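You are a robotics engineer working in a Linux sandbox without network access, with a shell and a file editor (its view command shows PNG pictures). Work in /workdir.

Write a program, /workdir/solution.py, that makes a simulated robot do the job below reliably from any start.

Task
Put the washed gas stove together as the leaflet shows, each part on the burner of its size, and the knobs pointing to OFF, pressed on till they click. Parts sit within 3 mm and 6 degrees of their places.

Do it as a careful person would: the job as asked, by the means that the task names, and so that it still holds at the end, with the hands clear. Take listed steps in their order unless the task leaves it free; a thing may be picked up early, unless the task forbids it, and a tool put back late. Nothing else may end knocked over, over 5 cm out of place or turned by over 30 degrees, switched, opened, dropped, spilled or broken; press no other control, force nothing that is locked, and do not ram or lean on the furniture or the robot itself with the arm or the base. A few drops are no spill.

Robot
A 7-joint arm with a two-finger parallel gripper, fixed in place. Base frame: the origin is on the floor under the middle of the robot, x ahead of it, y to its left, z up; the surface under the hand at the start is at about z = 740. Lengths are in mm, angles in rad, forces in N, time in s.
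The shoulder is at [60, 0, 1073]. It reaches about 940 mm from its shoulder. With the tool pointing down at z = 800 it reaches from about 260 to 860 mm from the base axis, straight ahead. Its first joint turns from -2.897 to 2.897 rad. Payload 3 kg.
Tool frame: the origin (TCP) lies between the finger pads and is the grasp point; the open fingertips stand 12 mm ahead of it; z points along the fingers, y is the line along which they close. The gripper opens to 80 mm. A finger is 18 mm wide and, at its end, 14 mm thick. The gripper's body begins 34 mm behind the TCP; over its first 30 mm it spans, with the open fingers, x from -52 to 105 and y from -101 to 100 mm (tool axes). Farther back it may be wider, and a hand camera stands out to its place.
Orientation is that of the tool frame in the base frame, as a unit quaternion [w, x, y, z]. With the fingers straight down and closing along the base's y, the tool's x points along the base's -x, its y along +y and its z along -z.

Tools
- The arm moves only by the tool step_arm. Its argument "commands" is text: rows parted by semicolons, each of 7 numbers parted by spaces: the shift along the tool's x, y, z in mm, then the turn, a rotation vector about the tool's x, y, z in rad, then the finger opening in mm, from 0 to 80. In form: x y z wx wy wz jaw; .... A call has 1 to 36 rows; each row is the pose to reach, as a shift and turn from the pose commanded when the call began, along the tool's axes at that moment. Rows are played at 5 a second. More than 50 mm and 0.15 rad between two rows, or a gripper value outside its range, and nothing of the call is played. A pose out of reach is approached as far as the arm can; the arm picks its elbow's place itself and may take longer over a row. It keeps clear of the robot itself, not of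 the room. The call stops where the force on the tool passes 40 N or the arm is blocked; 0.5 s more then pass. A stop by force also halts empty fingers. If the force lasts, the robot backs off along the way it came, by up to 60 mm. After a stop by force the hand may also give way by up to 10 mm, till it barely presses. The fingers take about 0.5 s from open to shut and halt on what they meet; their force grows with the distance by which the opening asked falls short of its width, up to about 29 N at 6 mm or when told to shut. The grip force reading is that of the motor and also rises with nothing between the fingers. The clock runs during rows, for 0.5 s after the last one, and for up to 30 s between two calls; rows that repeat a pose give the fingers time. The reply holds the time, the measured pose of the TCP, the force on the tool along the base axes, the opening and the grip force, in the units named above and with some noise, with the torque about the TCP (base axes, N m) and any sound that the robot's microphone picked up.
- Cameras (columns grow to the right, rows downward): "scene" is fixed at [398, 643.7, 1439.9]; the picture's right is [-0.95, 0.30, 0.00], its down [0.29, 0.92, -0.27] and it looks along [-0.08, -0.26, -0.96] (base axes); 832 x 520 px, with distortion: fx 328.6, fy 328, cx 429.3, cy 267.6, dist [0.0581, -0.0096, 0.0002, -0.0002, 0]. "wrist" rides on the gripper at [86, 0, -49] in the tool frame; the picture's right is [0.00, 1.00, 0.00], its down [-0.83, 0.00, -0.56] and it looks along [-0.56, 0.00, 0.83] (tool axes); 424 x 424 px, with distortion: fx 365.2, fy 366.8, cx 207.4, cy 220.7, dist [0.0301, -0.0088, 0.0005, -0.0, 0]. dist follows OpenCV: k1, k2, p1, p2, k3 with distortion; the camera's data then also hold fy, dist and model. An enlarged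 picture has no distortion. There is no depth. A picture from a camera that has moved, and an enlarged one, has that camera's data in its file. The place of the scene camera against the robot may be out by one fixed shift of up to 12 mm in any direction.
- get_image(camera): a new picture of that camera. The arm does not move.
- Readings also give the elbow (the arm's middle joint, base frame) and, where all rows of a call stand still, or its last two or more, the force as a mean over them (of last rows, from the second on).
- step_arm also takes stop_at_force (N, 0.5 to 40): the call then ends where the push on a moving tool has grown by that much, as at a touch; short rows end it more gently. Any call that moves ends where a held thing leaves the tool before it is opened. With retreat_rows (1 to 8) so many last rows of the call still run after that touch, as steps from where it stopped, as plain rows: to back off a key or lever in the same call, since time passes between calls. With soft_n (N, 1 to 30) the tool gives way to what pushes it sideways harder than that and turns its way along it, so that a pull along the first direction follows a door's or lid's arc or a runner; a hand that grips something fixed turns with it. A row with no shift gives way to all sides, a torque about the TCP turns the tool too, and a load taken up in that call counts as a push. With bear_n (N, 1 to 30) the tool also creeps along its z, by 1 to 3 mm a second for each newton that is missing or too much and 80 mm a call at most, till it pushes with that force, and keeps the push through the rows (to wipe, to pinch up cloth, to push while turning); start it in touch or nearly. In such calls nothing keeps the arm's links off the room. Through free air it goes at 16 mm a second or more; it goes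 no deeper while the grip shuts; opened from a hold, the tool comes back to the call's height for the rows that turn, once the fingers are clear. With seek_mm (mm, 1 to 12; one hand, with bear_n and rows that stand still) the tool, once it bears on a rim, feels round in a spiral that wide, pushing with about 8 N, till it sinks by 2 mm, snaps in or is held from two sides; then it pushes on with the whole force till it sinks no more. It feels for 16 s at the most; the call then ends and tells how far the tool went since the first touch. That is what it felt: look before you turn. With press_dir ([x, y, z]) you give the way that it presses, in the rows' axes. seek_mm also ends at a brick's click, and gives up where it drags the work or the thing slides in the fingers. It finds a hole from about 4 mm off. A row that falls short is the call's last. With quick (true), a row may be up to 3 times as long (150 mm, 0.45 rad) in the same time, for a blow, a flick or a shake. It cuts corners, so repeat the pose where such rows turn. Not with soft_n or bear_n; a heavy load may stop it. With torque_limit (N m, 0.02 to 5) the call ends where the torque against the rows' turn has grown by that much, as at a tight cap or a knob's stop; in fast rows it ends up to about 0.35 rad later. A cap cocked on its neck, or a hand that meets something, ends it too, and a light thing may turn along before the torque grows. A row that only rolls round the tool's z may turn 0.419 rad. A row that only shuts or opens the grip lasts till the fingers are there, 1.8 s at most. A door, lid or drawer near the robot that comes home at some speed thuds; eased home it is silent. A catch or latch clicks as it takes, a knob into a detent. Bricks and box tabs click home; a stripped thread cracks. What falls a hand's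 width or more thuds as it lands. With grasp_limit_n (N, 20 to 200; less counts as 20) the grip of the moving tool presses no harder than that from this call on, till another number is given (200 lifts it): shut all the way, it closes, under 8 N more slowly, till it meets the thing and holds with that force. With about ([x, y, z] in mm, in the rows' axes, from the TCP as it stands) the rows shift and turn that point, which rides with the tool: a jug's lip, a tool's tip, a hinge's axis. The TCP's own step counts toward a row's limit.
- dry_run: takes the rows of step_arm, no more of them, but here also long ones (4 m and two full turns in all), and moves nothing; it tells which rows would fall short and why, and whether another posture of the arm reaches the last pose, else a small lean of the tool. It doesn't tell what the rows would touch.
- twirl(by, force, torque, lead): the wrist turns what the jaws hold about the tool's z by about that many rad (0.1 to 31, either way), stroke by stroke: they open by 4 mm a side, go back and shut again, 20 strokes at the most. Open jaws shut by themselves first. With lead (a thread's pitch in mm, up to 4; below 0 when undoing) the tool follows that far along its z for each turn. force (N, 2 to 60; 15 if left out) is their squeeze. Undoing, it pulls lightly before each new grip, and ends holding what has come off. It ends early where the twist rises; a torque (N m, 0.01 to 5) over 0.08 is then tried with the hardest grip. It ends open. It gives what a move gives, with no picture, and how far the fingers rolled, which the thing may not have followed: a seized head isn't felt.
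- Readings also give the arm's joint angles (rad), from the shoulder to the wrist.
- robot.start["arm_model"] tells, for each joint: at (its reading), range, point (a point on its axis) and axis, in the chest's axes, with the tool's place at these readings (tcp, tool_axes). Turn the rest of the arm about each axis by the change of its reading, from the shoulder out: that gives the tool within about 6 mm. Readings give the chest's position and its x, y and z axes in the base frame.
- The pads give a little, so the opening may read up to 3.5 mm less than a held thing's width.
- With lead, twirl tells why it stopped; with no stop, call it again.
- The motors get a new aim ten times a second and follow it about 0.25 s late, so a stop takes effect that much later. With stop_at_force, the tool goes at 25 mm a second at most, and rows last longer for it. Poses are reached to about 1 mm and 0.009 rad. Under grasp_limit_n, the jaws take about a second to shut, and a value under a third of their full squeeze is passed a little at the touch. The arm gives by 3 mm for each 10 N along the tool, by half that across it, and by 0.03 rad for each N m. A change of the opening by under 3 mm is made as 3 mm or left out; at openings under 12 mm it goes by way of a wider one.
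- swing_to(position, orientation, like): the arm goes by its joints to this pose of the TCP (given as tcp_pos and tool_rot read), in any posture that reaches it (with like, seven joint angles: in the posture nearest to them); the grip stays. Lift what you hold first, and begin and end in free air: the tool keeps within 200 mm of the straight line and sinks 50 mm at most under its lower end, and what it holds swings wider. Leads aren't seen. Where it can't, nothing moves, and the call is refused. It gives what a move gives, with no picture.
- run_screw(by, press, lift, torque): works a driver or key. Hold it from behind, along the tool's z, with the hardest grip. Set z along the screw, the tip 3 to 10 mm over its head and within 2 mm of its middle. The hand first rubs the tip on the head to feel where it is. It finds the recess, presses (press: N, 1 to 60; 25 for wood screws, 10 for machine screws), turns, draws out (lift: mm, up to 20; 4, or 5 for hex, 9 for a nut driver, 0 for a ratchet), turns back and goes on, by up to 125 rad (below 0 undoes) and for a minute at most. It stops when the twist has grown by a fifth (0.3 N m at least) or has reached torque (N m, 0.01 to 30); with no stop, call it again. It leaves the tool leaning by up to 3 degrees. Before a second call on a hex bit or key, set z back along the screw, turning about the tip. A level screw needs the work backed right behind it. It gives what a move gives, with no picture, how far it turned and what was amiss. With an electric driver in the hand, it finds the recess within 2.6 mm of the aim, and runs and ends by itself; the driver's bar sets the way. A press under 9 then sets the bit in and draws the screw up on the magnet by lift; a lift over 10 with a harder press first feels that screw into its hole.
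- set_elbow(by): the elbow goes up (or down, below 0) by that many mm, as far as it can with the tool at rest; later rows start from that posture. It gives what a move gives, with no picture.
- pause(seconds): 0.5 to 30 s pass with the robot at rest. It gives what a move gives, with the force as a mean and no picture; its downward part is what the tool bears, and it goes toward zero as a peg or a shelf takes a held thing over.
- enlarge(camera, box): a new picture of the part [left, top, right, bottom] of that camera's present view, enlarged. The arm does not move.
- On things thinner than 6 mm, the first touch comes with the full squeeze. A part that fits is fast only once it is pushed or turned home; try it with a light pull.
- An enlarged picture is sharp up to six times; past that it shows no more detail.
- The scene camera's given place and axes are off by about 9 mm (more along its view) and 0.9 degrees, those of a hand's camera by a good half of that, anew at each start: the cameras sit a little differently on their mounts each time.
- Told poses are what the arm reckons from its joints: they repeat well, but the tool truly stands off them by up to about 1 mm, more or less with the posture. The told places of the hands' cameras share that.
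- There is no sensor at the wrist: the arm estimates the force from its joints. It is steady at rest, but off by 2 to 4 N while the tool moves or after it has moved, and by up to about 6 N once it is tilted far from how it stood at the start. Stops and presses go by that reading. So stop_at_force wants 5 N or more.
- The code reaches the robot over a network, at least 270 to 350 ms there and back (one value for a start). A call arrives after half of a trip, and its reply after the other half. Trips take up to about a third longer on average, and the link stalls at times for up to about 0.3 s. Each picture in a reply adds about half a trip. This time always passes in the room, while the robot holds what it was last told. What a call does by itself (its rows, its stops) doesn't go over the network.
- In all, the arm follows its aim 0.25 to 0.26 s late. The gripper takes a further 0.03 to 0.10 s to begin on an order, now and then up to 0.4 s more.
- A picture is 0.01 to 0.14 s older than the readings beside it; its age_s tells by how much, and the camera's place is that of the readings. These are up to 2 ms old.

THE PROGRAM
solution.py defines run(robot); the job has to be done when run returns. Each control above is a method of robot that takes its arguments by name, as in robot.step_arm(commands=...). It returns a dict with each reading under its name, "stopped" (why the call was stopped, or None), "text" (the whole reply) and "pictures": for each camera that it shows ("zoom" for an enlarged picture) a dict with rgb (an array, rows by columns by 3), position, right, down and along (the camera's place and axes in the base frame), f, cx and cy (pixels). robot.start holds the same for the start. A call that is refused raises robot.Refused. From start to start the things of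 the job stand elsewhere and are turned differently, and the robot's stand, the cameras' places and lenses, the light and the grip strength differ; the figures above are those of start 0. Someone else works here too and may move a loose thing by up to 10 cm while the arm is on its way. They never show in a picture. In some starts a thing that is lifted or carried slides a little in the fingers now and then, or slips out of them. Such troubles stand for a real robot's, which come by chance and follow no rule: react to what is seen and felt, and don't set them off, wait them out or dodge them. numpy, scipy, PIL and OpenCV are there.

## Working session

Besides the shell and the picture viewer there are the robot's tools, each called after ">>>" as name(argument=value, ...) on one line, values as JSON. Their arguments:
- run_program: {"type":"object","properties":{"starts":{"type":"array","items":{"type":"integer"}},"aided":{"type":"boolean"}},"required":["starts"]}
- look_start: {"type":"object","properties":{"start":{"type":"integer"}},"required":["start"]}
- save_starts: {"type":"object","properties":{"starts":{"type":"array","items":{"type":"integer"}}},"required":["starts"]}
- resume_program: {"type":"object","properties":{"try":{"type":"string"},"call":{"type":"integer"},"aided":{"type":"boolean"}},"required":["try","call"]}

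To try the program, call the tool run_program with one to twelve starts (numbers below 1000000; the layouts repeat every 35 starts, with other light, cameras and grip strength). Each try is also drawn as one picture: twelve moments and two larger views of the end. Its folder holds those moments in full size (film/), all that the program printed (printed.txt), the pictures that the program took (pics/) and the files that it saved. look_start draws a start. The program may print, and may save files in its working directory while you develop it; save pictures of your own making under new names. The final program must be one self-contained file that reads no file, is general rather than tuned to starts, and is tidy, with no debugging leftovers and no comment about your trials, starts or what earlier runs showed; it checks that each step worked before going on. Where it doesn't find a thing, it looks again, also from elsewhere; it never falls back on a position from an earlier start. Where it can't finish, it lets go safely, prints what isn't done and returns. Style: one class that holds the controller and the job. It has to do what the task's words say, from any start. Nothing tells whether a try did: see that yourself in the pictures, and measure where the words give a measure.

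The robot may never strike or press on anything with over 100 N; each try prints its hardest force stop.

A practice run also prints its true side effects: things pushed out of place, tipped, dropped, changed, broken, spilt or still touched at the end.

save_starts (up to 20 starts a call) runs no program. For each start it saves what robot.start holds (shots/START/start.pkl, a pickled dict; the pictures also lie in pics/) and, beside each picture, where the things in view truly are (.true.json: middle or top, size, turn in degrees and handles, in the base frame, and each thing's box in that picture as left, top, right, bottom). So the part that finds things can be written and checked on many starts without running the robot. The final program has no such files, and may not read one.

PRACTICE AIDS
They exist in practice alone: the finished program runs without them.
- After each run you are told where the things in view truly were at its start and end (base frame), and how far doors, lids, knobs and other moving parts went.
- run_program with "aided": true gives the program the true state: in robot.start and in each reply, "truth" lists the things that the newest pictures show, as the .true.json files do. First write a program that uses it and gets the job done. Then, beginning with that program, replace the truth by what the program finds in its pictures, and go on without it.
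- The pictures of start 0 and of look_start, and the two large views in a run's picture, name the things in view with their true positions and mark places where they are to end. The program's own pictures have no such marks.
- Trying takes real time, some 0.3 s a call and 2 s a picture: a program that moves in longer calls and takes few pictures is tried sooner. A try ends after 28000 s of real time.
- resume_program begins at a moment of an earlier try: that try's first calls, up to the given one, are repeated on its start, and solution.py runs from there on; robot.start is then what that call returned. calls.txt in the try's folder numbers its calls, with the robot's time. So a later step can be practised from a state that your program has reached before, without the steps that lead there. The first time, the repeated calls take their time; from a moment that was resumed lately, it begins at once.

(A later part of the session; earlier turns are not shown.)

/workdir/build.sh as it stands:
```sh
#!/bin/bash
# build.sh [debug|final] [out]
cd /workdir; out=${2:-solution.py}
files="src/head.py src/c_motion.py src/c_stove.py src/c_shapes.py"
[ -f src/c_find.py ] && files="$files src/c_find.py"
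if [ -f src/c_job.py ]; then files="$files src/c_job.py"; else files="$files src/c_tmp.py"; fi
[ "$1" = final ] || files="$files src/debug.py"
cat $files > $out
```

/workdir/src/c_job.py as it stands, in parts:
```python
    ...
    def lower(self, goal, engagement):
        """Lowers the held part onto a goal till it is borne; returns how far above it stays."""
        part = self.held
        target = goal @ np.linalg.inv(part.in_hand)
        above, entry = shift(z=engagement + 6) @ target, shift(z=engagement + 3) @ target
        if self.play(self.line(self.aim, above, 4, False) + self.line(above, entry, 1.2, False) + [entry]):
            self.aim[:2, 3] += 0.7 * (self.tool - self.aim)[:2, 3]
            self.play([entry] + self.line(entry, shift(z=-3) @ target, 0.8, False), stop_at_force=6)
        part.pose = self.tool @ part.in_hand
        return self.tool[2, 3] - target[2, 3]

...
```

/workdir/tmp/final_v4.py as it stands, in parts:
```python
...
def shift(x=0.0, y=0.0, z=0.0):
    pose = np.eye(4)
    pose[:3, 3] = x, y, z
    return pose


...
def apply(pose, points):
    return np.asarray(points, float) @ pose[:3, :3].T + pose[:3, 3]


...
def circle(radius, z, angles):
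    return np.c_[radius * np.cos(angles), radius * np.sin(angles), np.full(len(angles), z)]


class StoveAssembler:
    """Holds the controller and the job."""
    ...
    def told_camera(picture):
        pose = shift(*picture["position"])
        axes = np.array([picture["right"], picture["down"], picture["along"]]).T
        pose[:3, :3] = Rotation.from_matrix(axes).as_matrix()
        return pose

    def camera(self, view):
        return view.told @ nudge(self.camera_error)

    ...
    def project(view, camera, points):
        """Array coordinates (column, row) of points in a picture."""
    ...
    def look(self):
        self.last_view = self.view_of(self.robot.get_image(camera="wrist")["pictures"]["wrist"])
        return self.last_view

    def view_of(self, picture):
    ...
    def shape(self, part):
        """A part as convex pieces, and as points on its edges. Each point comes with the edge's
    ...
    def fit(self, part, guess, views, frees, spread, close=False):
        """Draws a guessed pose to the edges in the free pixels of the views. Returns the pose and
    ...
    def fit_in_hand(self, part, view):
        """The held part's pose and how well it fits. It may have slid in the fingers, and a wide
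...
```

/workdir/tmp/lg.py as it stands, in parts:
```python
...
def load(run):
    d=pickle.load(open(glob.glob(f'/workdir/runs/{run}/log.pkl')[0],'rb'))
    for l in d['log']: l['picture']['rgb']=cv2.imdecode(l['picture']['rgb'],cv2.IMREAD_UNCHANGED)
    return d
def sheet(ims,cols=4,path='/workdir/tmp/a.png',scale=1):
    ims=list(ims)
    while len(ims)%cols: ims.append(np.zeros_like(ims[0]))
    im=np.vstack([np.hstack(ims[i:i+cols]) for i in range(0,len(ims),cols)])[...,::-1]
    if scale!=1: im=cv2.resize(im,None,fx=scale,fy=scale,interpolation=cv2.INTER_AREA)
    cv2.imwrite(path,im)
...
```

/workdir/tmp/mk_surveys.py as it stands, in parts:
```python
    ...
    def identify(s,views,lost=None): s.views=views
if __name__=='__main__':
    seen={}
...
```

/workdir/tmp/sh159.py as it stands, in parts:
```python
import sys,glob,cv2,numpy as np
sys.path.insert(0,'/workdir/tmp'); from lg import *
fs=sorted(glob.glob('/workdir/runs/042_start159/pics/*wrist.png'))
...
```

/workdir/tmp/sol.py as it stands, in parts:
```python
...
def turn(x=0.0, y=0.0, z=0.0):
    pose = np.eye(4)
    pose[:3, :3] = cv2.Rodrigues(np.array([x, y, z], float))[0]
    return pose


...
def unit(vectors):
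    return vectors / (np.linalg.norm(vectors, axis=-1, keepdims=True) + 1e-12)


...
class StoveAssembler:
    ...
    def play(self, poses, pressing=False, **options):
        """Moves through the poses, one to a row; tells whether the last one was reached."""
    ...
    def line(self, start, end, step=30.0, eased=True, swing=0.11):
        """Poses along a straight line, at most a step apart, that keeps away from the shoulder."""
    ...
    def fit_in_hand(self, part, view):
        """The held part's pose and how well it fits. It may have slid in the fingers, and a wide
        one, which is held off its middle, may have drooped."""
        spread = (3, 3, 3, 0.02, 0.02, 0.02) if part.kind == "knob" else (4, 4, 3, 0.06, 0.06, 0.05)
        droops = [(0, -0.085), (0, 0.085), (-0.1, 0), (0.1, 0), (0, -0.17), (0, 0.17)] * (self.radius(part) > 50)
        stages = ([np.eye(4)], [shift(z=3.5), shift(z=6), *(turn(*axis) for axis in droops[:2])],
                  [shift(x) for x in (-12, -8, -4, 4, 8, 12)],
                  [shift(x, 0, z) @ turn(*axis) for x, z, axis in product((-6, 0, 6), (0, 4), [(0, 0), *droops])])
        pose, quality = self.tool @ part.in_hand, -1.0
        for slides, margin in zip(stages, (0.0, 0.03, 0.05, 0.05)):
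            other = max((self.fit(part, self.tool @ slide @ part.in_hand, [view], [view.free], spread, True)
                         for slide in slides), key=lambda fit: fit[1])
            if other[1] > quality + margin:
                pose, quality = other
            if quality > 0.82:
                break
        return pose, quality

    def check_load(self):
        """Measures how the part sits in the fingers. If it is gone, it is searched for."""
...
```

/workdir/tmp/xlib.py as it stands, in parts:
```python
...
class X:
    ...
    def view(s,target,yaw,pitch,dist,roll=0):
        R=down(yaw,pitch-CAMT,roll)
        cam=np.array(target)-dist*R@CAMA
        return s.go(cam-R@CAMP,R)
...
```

```bash
cd /workdir && export OMP_NUM_THREADS=1 && cat > tmp/u1.py <<'EOF'
import sys,glob,json,cv2,numpy as np,importlib.util
sys.path.insert(0,'/workdir/tmp'); import lg
from types import SimpleNamespace as NS
np.set_printoptions(suppress=True,precision=2,linewidth=200)
def module(path):
    spec=importlib.util.spec_from_file_location('sol',path); m=importlib.util.module_from_spec(spec); spec.loader.exec_module(m); return m
def bare(S,l):
    s=S.StoveAssembler.__new__(S.StoveAssembler); s.shapes={}; s.hand_clouds={}; s.mount=l['mount']; s.camera_error=l['error']; s.stove=l['stove']; s.leaflet=l['leaflet']; s.leaflet_half_width=216; s.width=l['width']; s.tool=l['tool']
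    s.parts=[NS(**p) for p in l['parts']]; s.held=None if l['held'] is None else s.parts[l['held']]; return s
def pic(run,call):
    calls=[int(l.split()[0]) for l in open(f'/workdir/runs/{run}/calls.txt') if 'get_image' in l]
    f=sorted(glob.glob(f'/workdir/runs/{run}/pics/*_wrist.png'))[1:][calls.index(call)]
    j=json.load(open(f[:-4]+'.json')); j['rgb']=cv2.imread(f)[...,::-1].copy(); return j
if __name__=='__main__':
    S=module(sys.argv[1]); L=lg.load('052_start194')['log']; s=bare(S,L[40]); part=s.parts[3]; print(part.kind,part.size)
    def at(call,w):
        p=pic('051_start194',call); s.width=w; s.tool=s.told_camera(p)@np.linalg.inv(s.mount); return s.view_of(p)
    v=at(104,78); pose,q=s.fit(part,S.shift(223,760,748),[v],[v.free],S.LYING_FLAT); print(pose[:3,3],q,'tool',s.tool[:3,3])
    nominal=np.linalg.inv(s.tool@S.shift(z=26))@pose; part.in_hand=nominal; print(nominal[:3,3]); ims=[]
    for c in (108,110,114,156):
        v=at(c,60.1); P,q=s.fit_in_hand(part,v); print(c,'fit',(np.linalg.inv(s.tool)@P-nominal)[:3,3],round(q,2))
        for z in (0,3.5,6,9,12,15):
            P2,q2=s.fit(part,s.tool@S.shift(z=z)@nominal,[v],[v.free],(4,4,3,.06,.06,.05),True); print('   ',z,(np.linalg.inv(s.tool)@P2-nominal)[:3,3],round(q2,2))
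        if q>0.6: part.in_hand=np.linalg.inv(s.tool)@P
        im=v.rgb.copy(); 
        for x,y in s.project(v,s.camera(v),S.apply(P,s.shape(part).points)): cv2.circle(im,(int(x),int(y)),1,(0,255,0),-1)
        ims.append(im)
    lg.sheet(ims)
EOF
python3 tmp/u1.py tmp/final_v4.py; python3 - <<'EOF'
import glob,re,numpy as np
for f in sorted(glob.glob('/workdir/runs/*/diag.txt')):
    run=int(f.split('/')[3][:3])
    if run<18 or 44<=run<=48: continue
    name=None; shown=False
    for l in open(f):
        if l.startswith('=='): name=l[3:20]; shown=False
        m=re.match(r'\s+load pic (\d+) True w ([\d.]+) q ([-\d.]+)/([-\d.]+) off \[(.*?)\] \[(.*?)\](?: vs truth \[(.*?)\])?',l)
        if m and name and 'dish' not in name and not shown:
            off=np.array(m.group(5).split(),float); tr=np.array(m.group(7).split(),float) if m.group(7) else np.zeros(3)
            if np.abs(off).max()>4 or np.abs(tr).max()>4: print(f.split('/')[3],name,l.strip()[5:120]); shown=True
EOF
```

```text
burner crown large
[222.37 759.76 748.89] 0.9796420184679492 tool [218.69 757.1  792.21]
[-2.79 -0.29 17.47]
108 fit [-0.33  0.09 -0.63] 0.73
    0 [-0.33  0.09 -0.63] 0.73
    3.5 [1.81 0.14 5.07] 0.64
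    6 [-0.28  0.14  9.74] 0.76
    9 [-1.68  0.14 10.94] 0.94
    12 [-2.15  0.16 11.34] 0.98
    15 [-3.43  0.12 12.89] 0.77
110 fit [-0.26 -0.04 -0.49] 0.77
    0 [-0.32  0.12 -0.25] 0.77
    3.5 [0.58 0.41 3.73] 0.65
    6 [-0.4   0.14  9.93] 0.75
    9 [-1.64  0.16 10.95] 0.93
    12 [-2.15  0.17 11.36] 0.97
    15 [-3.18 -0.03 13.24] 0.63
114 fit [-0.22  0.11 -0.53] 0.75
    0 [-0.35  0.1  -0.36] 0.75
    3.5 [ 0.28 -0.21  4.19] 0.63
    6 [-0.09  0.04  9.65] 0.74
    9 [-1.54  0.1  10.86] 0.91
    12 [-2.16  0.13 11.34] 0.96
    15 [-2.93  0.1  14.02] 0.55
156 fit [-0.4   0.3  -0.34] 0.78
    0 [-0.47  0.36 -0.16] 0.78
    3.5 [1.58 0.42 6.48] 0.7
    6 [-0.77 -0.15  9.03] 0.77
    9 [-1.84 -0.23  9.97] 0.93
    12 [-2.29 -0.24 10.34] 0.96
    15 [-3.7   0.18 14.9 ] 0.67
020_start10 pan support large pic 72 True w 6.6 q 0.36/0.62 off [1.6 0.3 9.6] [-0.3 -0.1 -0.2] vs truth [-0.7 -0.6  0.9] tilt 0.7/0 dyaw -0.1
020_start11 small burner cap  pic 63 True w 44.6 q 0.72/0.77 off [-3.7 -0.4 -1.2] [-0.2 -8.9  0.1] vs truth [-3.7  4.1  2.3] tilt 8.7/0 dyaw 0.0
020_start12 knob large [-303. pic 99 True w 11.0 q 0.38/0.88 off [0.6 0.3 6.5] [ 0.   0.2 -0.1] vs truth [-1.1 -1.4  2.2] tilt 0.1/1 dyaw -0.3
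020_start4 pan support small pic 86 True w 7.1 q 0.75/0.75 off [-2.2  1.3 -5.5] [ 2.   1.9 -0.2] vs truth [ 0.6 -0.1  1.1] tilt 1.0/0 dyaw 0.2
020_start9 medium burner cap pic 67 True w 54.6 q 0.55/0.58 off [ 0.1 -0.6  0.1] [-0.1 -0.1 -0.2] vs truth [-1.9  7.4 -2.5] tilt 5.2/0 dyaw 0.0
021_start22 knob large [335.  pic 95 True w 10.9 q 0.69/0.95 off [0.9 0.3 4.7] [-0.   0.   0.1] vs truth [-0.3 -0.7  0.4] tilt 0.1/3 dyaw -0.1
021_start22 knob small [455.  pic 100 True w 35.2 q 0.53/0.83 off [-8.7  0.7 -0.6] [-0.1  0.2 -0.2] vs truth [-1.3 -7.2 -1.9] tilt 0.3/2 dyaw -1.
021_start23 pan support large pic 77 True w 7.0 q 0.60/0.67 off [ 4.1 -0.3  3.9] [ 3.7 -3.6  0.2] vs truth [-0.4  0.   1.5] tilt 5.4/6 dyaw 0.1
021_start24 large burner cap  pic 75 True w 64.3 q 0.31/0.87 off [0.  0.2 5. ] [-0.2  0.4 -0.1] vs truth [-1.1  0.9  2. ] tilt 0.7/3 dyaw 0.0
029_start38 medium burner cap pic 89 True w 54.6 q 0.49/0.57 off [0.5 0.6 0.8] [-0.2  0.1  0. ] vs truth [-0.3 -6.2  2.2] tilt 177.1/179 dyaw 0.0
031_start45 large burner crow pic 48 True w 43.3 q 0.72/0.83 off [-3.   0.4  3.5] [ 2.  -1.1 -0.4] vs truth [-1.3  0.5 -4.7] tilt 62.0/60 dyaw 0.
031_start47 knob medium [-74. pic 122 True w 33.9 q 0.45/0.45 off [ 0.1 -0.1  0.3] [-0.   0.2  0. ] vs truth [  1.6  -0.3 -13. ] tilt 178.7/0 dya
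031_start48 pan support mediu pic 142 True w 6.9 q 0.59/0.70 off [4.6 0.5 3.8] [-3.2  3.4 -0.4] vs truth [-0.4  1.   1.4] tilt 5.4/7 dyaw -1.0
032_start48 knob medium [ 96. pic 137 True w 10.8 q 0.73/0.85 off [-0.7  0.4  5. ] [-0.1  0.1  0.4] vs truth [ 0.2  0.8 -0.4] tilt 0.1/2 dyaw 0.1
032_start53 knob small [333.  pic 138 True w 11.2 q 0.61/0.85 off [-2.5 -0.1  4.3] [-0.  -0.1  0.1] vs truth [0.2 0.2 0.8] tilt 20.7/19 dyaw -1.0
```

View /workdir/tmp/a.png

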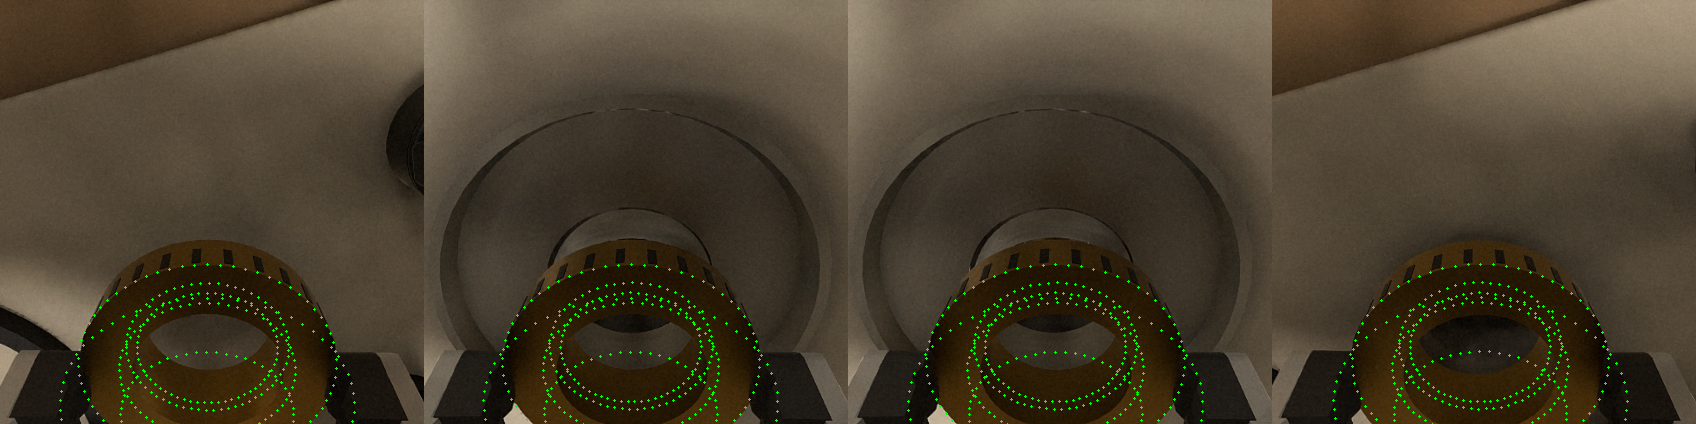

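```bash
cd /workdir && export OMP_NUM_THREADS=1 && cp -r src src_bak_c9 && python3 - <<'EOF'
p='src/c_job.py'; t=open(p).read()
old=t[t.index("        stages = ([np.eye(4)], [shift(z=3.5)"):t.index("        return pose, quality\n\n    def check_load")]
new='''        downward = unit(self.tool[2, :3] * [-1, 0, -1])
        stages = ([np.eye(4)], [shift(*downward * depth) for depth in (3.5, 6, 9, 12, 15)],
                  [*(shift(x) for x in (-12, -8, -4, 4, 8, 12)), *(turn(*axis) for axis in droops[:2])],
                  [shift(x, 0, z) @ turn(*axis) for x, z, axis in product((-6, 0, 6), (0, 4), [(0, 0), *droops])])
        pose, quality = self.tool @ part.in_hand, -1.0
        for slides, margin, enough in zip(stages, (0.0, 0.03, 0.05, 0.05), (0.92, 0.82, 0.82, 0.82)):
            other = max((self.fit(part, self.tool @ slide @ part.in_hand, [view], [view.free], spread, True)
                         for slide in slides), key=lambda fit: fit[1])
            if other[1] > quality + margin:
                pose, quality = other
            if quality > enough:
                break
'''
t=t.replace(old,new)
open(p,'w').write(t)
EOF
./build.sh final tmp/sol.py && cat > tmp/u2.py <<'EOF'
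import sys,glob,pickle,numpy as np,cv2
sys.path.insert(0,'/workdir/tmp'); import u1
cases=[]
for f in sorted(glob.glob('/workdir/runs/*/log.pkl')):
    run=int(f.split('/')[3][:3])
    if run<20 or 44<=run<=48: continue
    try: d=pickle.load(open(f,'rb'))
    except Exception: continue
    for i,l in enumerate(d['log']):
        if l['tag'].startswith('check_load') and l['held'] is not None and l['truth'] and 'in_hand' in l['parts'][0]:
            cases.append((f.split('/')[3],i,l))
print(len(cases)); pickle.dump(cases,open('/workdir/tmp/loads.pkl','wb'))
import collections; print(collections.Counter(c[2]['parts'][c[2]['held']]['kind'] for c in cases))
EOF
python3 tmp/u2.py; cat > tmp/u3.py <<'EOF'
import sys,pickle,numpy as np,cv2,time
sys.path.insert(0,'/workdir/tmp'); import u1
S=u1.module(sys.argv[1]); cases=pickle.load(open('/workdir/tmp/loads.pkl','rb')); out=[]
HALF={'drip dish':6,'burner crown':10,'burner cap':7.5,'pan support':27,'knob':13.5}
for n,(run,i,l) in enumerate(cases):
    s=u1.bare(S,l); part=s.held; p=dict(l['picture']); p['rgb']=cv2.imdecode(p['rgb'],cv2.IMREAD_UNCHANGED); v=s.view_of(p)
    T=[t for t in l['truth'] if t['name'].endswith(s.name(part))]
    if not T: continue
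    prior=part.in_hand.copy(); res={}
    for d in (0,)+(((5,8,11,14)[n//3%4],) if n%3==0 else ()):
        part.in_hand=np.linalg.inv(s.tool)@S.shift(z=d)@s.tool@prior
        P,q=s.fit_in_hand(part,v)
        if q<=S.GOOD_FIT: P=s.tool@part.in_hand
        c=S.apply(P,[0,0,HALF[part.kind]]); t=min(T,key=lambda t:np.linalg.norm(c-t['centre']))
        out.append((run,i,part.kind,d,q,c-t['centre'],np.degrees(np.arccos(min(1,P[2,2])))-t['tilt']))
pickle.dump(out,open(sys.argv[2],'wb'))
EOF
(time python3 tmp/u3.py tmp/final_v4.py tmp/u3_old.pkl) 2>&1 | grep -v '^$' | head -5 & (time python3 tmp/u3.py tmp/sol.py tmp/u3_new.pkl) 2>&1 | grep -v '^$' | head -5; wait
```

```text
1778
Counter({'knob': 514, 'drip dish': 344, 'burner cap': 330, 'burner crown': 323, 'pan support': 267})
real	4m44.930s
user	4m39.827s
sys	0m0.454s
real	5m5.946s
user	4m58.723s
sys	0m0.314s
```

```bash
cd /workdir && cat > tmp/u4.py <<'EOF'
import pickle,numpy as np,sys
np.set_printoptions(suppress=True,precision=1)
A=pickle.load(open(sys.argv[1],'rb')); B=pickle.load(open(sys.argv[2],'rb'))
bad=lambda r: np.abs(r[5]-[0,0,1]).max()>3.5
okbase={(a[0],a[1]) for a,b in zip(A,B) if a[3]==0 and (not bad(a) or not bad(b))}
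for k in sorted({a[2] for a in A}):
    print(k,' | '.join('d%d n%d bad %d->%d'%(d,len(R),sum(bad(a) for a,b in R),sum(bad(b) for a,b in R)) for d in (0,5,8,11,14) for R in [[(a,b) for a,b in zip(A,B) if a[2]==k and a[3]==d and (a[0],a[1]) in okbase]]))
n=0
for a,b in zip(A,B):
    if a[3]==0 and np.abs(a[5]-b[5]).max()>1.5 and n<25: n+=1; print(a[:3],round(a[4],2),a[5],round(a[6],1),'->',round(b[4],2),b[5],round(b[6],1))
print('still bad with slide'); n=0
for b in B:
    if b[3] and bad(b) and (b[0],b[1]) in okbase and n<30: n+=1; print(b[:4],round(b[4],2),b[5],round(b[6],1))
EOF
python3 tmp/u4.py tmp/u3_old.pkl tmp/u3_new.pkl
```

```text
burner cap d0 n311 bad 0->2 | d5 n26 bad 5->5 | d8 n30 bad 11->3 | d11 n26 bad 20->5 | d14 n23 bad 23->3
burner crown d0 n322 bad 0->0 | d5 n26 bad 1->1 | d8 n22 bad 2->1 | d11 n27 bad 13->2 | d14 n31 bad 31->2
drip dish d0 n300 bad 1->0 | d5 n26 bad 3->2 | d8 n30 bad 9->9 | d11 n24 bad 18->6 | d14 n19 bad 19->4
knob d0 n509 bad 0->0 | d5 n42 bad 2->0 | d8 n44 bad 3->0 | d11 n43 bad 18->4 | d14 n42 bad 42->5
pan support d0 n267 bad 0->1 | d5 n23 bad 0->0 | d8 n17 bad 1->0 | d11 n22 bad 8->1 | d14 n27 bad 27->1
('020_start12', 99, 'knob') 0.88 [-1.1 -1.4  2.2] -0.9 -> 0.91 [-0.1 -0.7  0.4] -0.8
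('020_start4', 78, 'pan support') 0.71 [ 0.7 -0.6  1.6] -1.0 -> 0.66 [ 1.3 -0.8  4. ] -4.2
('020_start4', 87, 'pan support') 0.73 [ 0.  -0.4  1.9] -1.0 -> 0.69 [ 1.  -0.6  5.3] -4.9
('021_start23', 98, 'knob') 0.85 [0.6 1.5 2.1] -1.7 -> 0.95 [-0.3  0.1  0.2] -1.7
('021_start24', 45, 'drip dish') 0.84 [-1.3 -2.   4.8] -0.5 -> 0.8 [-2.1 -0.   3.5] -2.7
('022_start65', 38, 'drip dish') 0.82 [-1.7 -1.4  2.2] -0.2 -> 0.77 [-1.8  0.8  0.8] -3.1
('026_start0', 28, 'burner cap') 0.82 [ 0.9 -0.2 -0.5] -0.8 -> 0.86 [ 0.8  0.  -3.8] -1.0
('029_start38', 90, 'burner cap') 0.62 [-1.1  0.5 -1. ] 1.0 -> 0.62 [-1.1  0.2 -5.6] 1.7
('039_start132', 96, 'drip dish') 0.73 [ 294.  -464.9  -20.2] 4.7 -> 0.73 [ 289.7 -464.4  -21.4] 2.0
still bad with slide
('020_start10', 27, 'drip dish', 5) 0.56 [2.  9.9 7.4] -1.8
('020_start10', 72, 'pan support', 11) 0.54 [ 0.3 -0.2 20.9] 0.9
('020_start12', 27, 'drip dish', 8) 0.77 [-3.6  0.6  3.3] 0.1
('020_start12', 66, 'burner cap', 11) 0.89 [-0.2 -0.7 10.1] 1.0
('020_start12', 99, 'knob', 11) 0.9 [-0.4 -0.6 16.5] -0.8
('020_start12', 107, 'knob', 14) 0.92 [ 0.   1.  14.2] 0.3
('020_start13', 36, 'drip dish', 11) 0.5 [-2.5  6.2 12.2] -0.9
('020_start13', 60, 'burner cap', 8) 0.87 [-0.1 -0.7  9.2] -0.6
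('020_start13', 69, 'burner cap', 11) 0.87 [-0.5  0.5 10. ] 0.1
('020_start14', 29, 'drip dish', 5) 0.64 [ 3.8 -1.7 -1.1] 4.2
('020_start4', 87, 'pan support', 14) 0.71 [ 1.3 -0.5  6.1] -4.6
('020_start9', 37, 'drip dish', 11) 0.7 [ 5.5  1.7 -1.7] 0.2
('021_start20', 67, 'burner cap', 5) 0.6 [-1.  -0.8  5.8] 0.5
('021_start20', 88, 'knob', 14) 0.96 [-0.6 -0.7 14.2] 0.2
('021_start21', 33, 'drip dish', 11) 0.55 [10.2  2.3 12.8] -0.9
('021_start22', 27, 'drip dish', 8) 0.59 [ 1.5  0.4 19.3] -4.8
('021_start22', 39, 'drip dish', 11) 0.58 [ 6.2  4.8 12.7] -0.7
('021_start24', 64, 'burner crown', 14) 0.94 [-0.8 -0.8 14.8] 0.2
('021_start25', 102, 'knob', 11) 0.92 [ 1.1  0.6 11.4] 0.2
('021_start26', 27, 'drip dish', 14) 0.73 [-3.2  1.7  5.2] -0.3
('021_start26', 65, 'burner cap', 5) 0.86 [ 1.7 -1.6 -4.5] -0.2
('021_start26', 89, 'knob', 14) 0.92 [ 1.2  2.5 15.2] 0.1
('022_start63', 45, 'burner crown', 8) 0.97 [1.9 0.5 9. ] 0.1
('022_start63', 60, 'burner cap', 14) 0.88 [ 1.4 -0.8  8. ] 0.5
('022_start63', 90, 'knob', 14) 0.92 [ 1.9  0.7 14.4] 0.3
('022_start66', 68, 'burner cap', 5) 0.71 [-0.8  0.6  5.1] 0.3
('022_start67', 90, 'knob', 11) 0.9 [ 1.1  1.1 10.8] 0.2
('022_start68', 24, 'drip dish', 8) 0.62 [ 5.   9.9 -5.5] -0.9
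('022_start68', 60, 'burner cap', 8) 0.89 [2.3 1.9 8.2] 0.7
('022_start68', 66, 'burner cap', 11) 0.96 [-1.5  0.3  9.3] -0.7
```

```bash
cd /workdir && export OMP_NUM_THREADS=1 && grep -h "glide turn_up" runs/*/diag.txt | cut -c1-200 | head -10; echo ---; grep -h -o -E "^   ! [0-9]+ [a-z_<>]+ [a-z_<>]+ .*(40 N|blocked|force).{0,60}" runs/0[2-5]*/diag.txt | grep -v "changed by" | cut -c1-220 | head -20; python3 - <<'EOF'
p='/workdir/src/c_job.py'; t=open(p).read()
def sub(a,b):
    global t
    assert t.count(a)==1,a
    t=t.replace(a,b)
sub('''        downward = unit(self.tool[2, :3] * [-1, 0, -1])
        stages = ([np.eye(4)], [shift(*downward * depth) for depth in (3.5, 6, 9, 12, 15)],
                  [*(shift(x) for x in (-12, -8, -4, 4, 8, 12)), *(turn(*axis) for axis in droops[:2])],
''','''        sinks = [shift(*depth * unit(self.tool[2, :3] * [-1, 0, -1])) for depth in (3.5, 6, 9, 12, 15)]
        stages = ([np.eye(4)], sinks + [turn(*axis) for axis in droops[:2]],
                  [shift(x) for x in (-12, -8, -4, 4, 8, 12)],
''')
sub('''        if self.play(self.line(self.aim, above, 4, False) + self.line(above, entry, 1.2, False) + [entry]):
''','''        if self.play(self.line(self.aim, above, 1.5, False) + self.line(above, entry, 1.2, False) + [entry],
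                     stop_at_force=12):
''')
open(p,'w').write(t)
EOF
diff src_bak_c9/c_job.py src/c_job.py
```

```text
---
   ! 231 travel carry ['stopped in row 33: the force on the tool passed its limit at 41 N (the readings are from
   ! 233 travel carry ['stopped in row 11: the force on the tool passed its limit at 56 N (the readings are from
   ! 264 grip take ['stopped in row 1: the force on the tool passed its limit at 40 N (the readings are from after the stop); the commanded pose 
   ! 267 grip take ['stopped in row 1: the force on the tool passed its limit at 40 N (the readings are from after the stop); the commanded pose 
177c177,178
<         stages = ([np.eye(4)], [shift(z=3.5), shift(z=6), *(turn(*axis) for axis in droops[:2])],
---
>         sinks = [shift(*depth * unit(self.tool[2, :3] * [-1, 0, -1])) for depth in (3.5, 6, 9, 12, 15)]
>         stages = ([np.eye(4)], sinks + [turn(*axis) for axis in droops[:2]],
181c182
<         for slides, margin in zip(stages, (0.0, 0.03, 0.05, 0.05)):
---
>         for slides, margin, enough in zip(stages, (0.0, 0.03, 0.05, 0.05), (0.92, 0.82, 0.82, 0.82)):
186c187
<             if quality > 0.82:
---
>             if quality > enough:
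218c219,220
<         if self.play(self.line(self.aim, above, 4, False) + self.line(above, entry, 1.2, False) + [entry]):
---
>         if self.play(self.line(self.aim, above, 1.5, False) + self.line(above, entry, 1.2, False) + [entry],
>                      stop_at_force=12):
```

```bash
cd /workdir && grep -l "passed its limit" runs/*/diag.txt; for f in $(grep -l "passed its limit" runs/0[2-5]*/diag.txt); do echo "## $f"; grep -B5 -A2 "passed its limit" $f | cut -c1-170 | head -30; done; grep -c "" runs/033_start119/calls.txt 2>/dev/null; ls -d runs/*start119
```

```text
runs/018_start5/diag.txt
runs/020_start4/diag.txt
runs/021_start22/diag.txt
runs/022_start69/diag.txt
## runs/020_start4/diag.txt
== pan support small [-531. -122.  -59.] call 222
  plan c5.3 lean 0->0 w6 yaw 85->141
  locate pic 82 q 0.80 moved [-0.1 -0.3  0.5] vs truth [-0.6 -0.5  0.8] tilt 0.5/0 dyaw -0.1
  still pic 83 True q 0.75 
  load pic 84 True w 6.8 q 0.71/0.72 off [-0.1  0.3 -1. ] [0.7 0.9 0.2] vs truth [-0.1 -0.3  1.7] tilt 1.5/0 dyaw 0.0
   ! 231 travel carry ['stopped in row 33: the force on the tool passed its limit at 41 N (the readings are from after the stop); the commanded pose is now the measured o
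  load pic 85 True w 6.8 q 0.74/0.74 off [-1.5  0.7 -3.4] [ 1.5  1.3 -0.1] vs truth [ 0.  -0.5  1. ] tilt 1.0/0 dyaw -0.3
   ! 233 travel carry ['stopped in row 11: the force on the tool passed its limit at 56 N (the readings are from after the stop); the commanded pose is now the measured o
  load pic 86 True w 7.1 q 0.75/0.75 off [-2.2  1.3 -5.5] [ 2.   1.9 -0.2] vs truth [ 0.6 -0.1  1.1] tilt 1.0/0 dyaw 0.2
  load pic 87 True w 6.8 q 0.69/0.69 off [ 0.2  0.5 -5.5] [1.6 1.9 0.5] vs truth [ 1.  -0.6  5.3] tilt 0.1/5 dyaw 0.3
## runs/021_start22/diag.txt
    put err [ 0.  -0.5  2.5] entry [-0.5  0.1] F [-1.1, 0.6, 2.2] w 11.2
  plan c3.4 lean 6->6 w11 yaw 7->180
  untwist 255 3 [ 0.11  0.46 -1.03] -> [-0.76  0.19 -0.13] [ 0. -0. 30.]
  locate pic 92 q 0.97 moved [-0.1 -0.5 -0.8] vs truth [ 0.3 -1.3 -0.2] tilt 0.2/0 dyaw 0.3
  still pic 93 True q 0.96 
   ! 264 grip take ['stopped in row 1: the force on the tool passed its limit at 40 N (the readings are from after the stop); the commanded pose is now the measured one']
  load pic 94 True w 11.2 q 0.97/0.97 off [-0.5 -0.2 -0.3] [ 0.  -0.   0.1] vs truth [ 0.6 -1.6 -0.4] tilt 0.2/0 dyaw 0.3
  load pic 95 True w 10.9 q 0.69/0.95 off [0.9 0.3 4.7] [-0.   0.   0.1] vs truth [-0.3 -0.7  0.4] tilt 0.1/3 dyaw -0.1
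## runs/022_start69/diag.txt
  SEATED vs truth [-0.4  0.1 -0.4] tilt 0.0/0 dyaw 0.6
== knob small [349. 143. -59.] call 261
  plan c0.5 lean 6->6 w11 yaw 174->-3
  locate pic 90 q 0.93 moved [-0.4 -0.7 -0.7] vs truth [-0.9 -0.3 -0.8] tilt 0.2/0 dyaw 0.5
  still pic 91 True q 0.93 
   ! 267 grip take ['stopped in row 1: the force on the tool passed its limit at 40 N (the readings are from after the stop); the commanded pose is now the measured one']
  load pic 92 True w 11.2 q 0.98/0.98 off [ 0.2  0.8 -0.1] [-0.4  0.2  0.2] vs truth [-0.9 -1.2 -0.8] tilt 0.3/0 dyaw 0.5
  load pic 93 True w 11.2 q 0.97/0.97 off [ 0.4  0.2 -0. ] [-0.4  0.3  0.2] vs truth [ 0.2  0.7 -0.9] tilt 0.3/0 dyaw -0.3
335
runs/033_start119
runs/034_start119
runs/035_start119
```

```bash
cd /workdir && ls && cat build.sh && md5sum solution.py tmp/final_v4.py && diff -r src src_bak_c9; wc -l src/*.py
```

```text
build.sh
pics
runs
shots
solution.py
src
src_bak_c3
src_bak_c5
src_bak_c7
src_bak_c8
src_bak_c8b
src_bak_c9
start0
tmp
#!/bin/bash
# build.sh [debug|final] [out]
cd /workdir; out=${2:-solution.py}
files="src/head.py src/c_motion.py src/c_stove.py src/c_shapes.py"
[ -f src/c_find.py ] && files="$files src/c_find.py"
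if [ -f src/c_job.py ]; then files="$files src/c_job.py"; else files="$files src/c_tmp.py"; fi
[ "$1" = final ] || files="$files src/debug.py"
cat $files > $out
93e4d12516914e0d02761b03c004a268  solution.py
93e4d12516914e0d02761b03c004a268  tmp/final_v4.py
diff -r src/c_job.py src_bak_c9/c_job.py
177,178c177
<         sinks = [shift(*depth * unit(self.tool[2, :3] * [-1, 0, -1])) for depth in (3.5, 6, 9, 12, 15)]
<         stages = ([np.eye(4)], sinks + [turn(*axis) for axis in droops[:2]],
---
>         stages = ([np.eye(4)], [shift(z=3.5), shift(z=6), *(turn(*axis) for axis in droops[:2])],
182c181
<         for slides, margin, enough in zip(stages, (0.0, 0.03, 0.05, 0.05), (0.92, 0.82, 0.82, 0.82)):
---
>         for slides, margin in zip(stages, (0.0, 0.03, 0.05, 0.05)):
187c186
<             if quality > enough:
---
>             if quality > 0.82:
219,220c218
<         if self.play(self.line(self.aim, above, 1.5, False) + self.line(above, entry, 1.2, False) + [entry],
<                      stop_at_force=12):
---
>         if self.play(self.line(self.aim, above, 4, False) + self.line(above, entry, 1.2, False) + [entry]):
   332 src/c_find.py
   465 src/c_job.py
   246 src/c_motion.py
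   187 src/c_shapes.py
   182 src/c_stove.py
    14 src/c_tmp.py
   112 src/debug.py
    36 src/exp1.py
    32 src/exp2.py
    26 src/exp3.py
    25 src/exp4.py
    12 src/exp5.py
    26 src/exp6.py
    99 src/head.py
  1794 total
```

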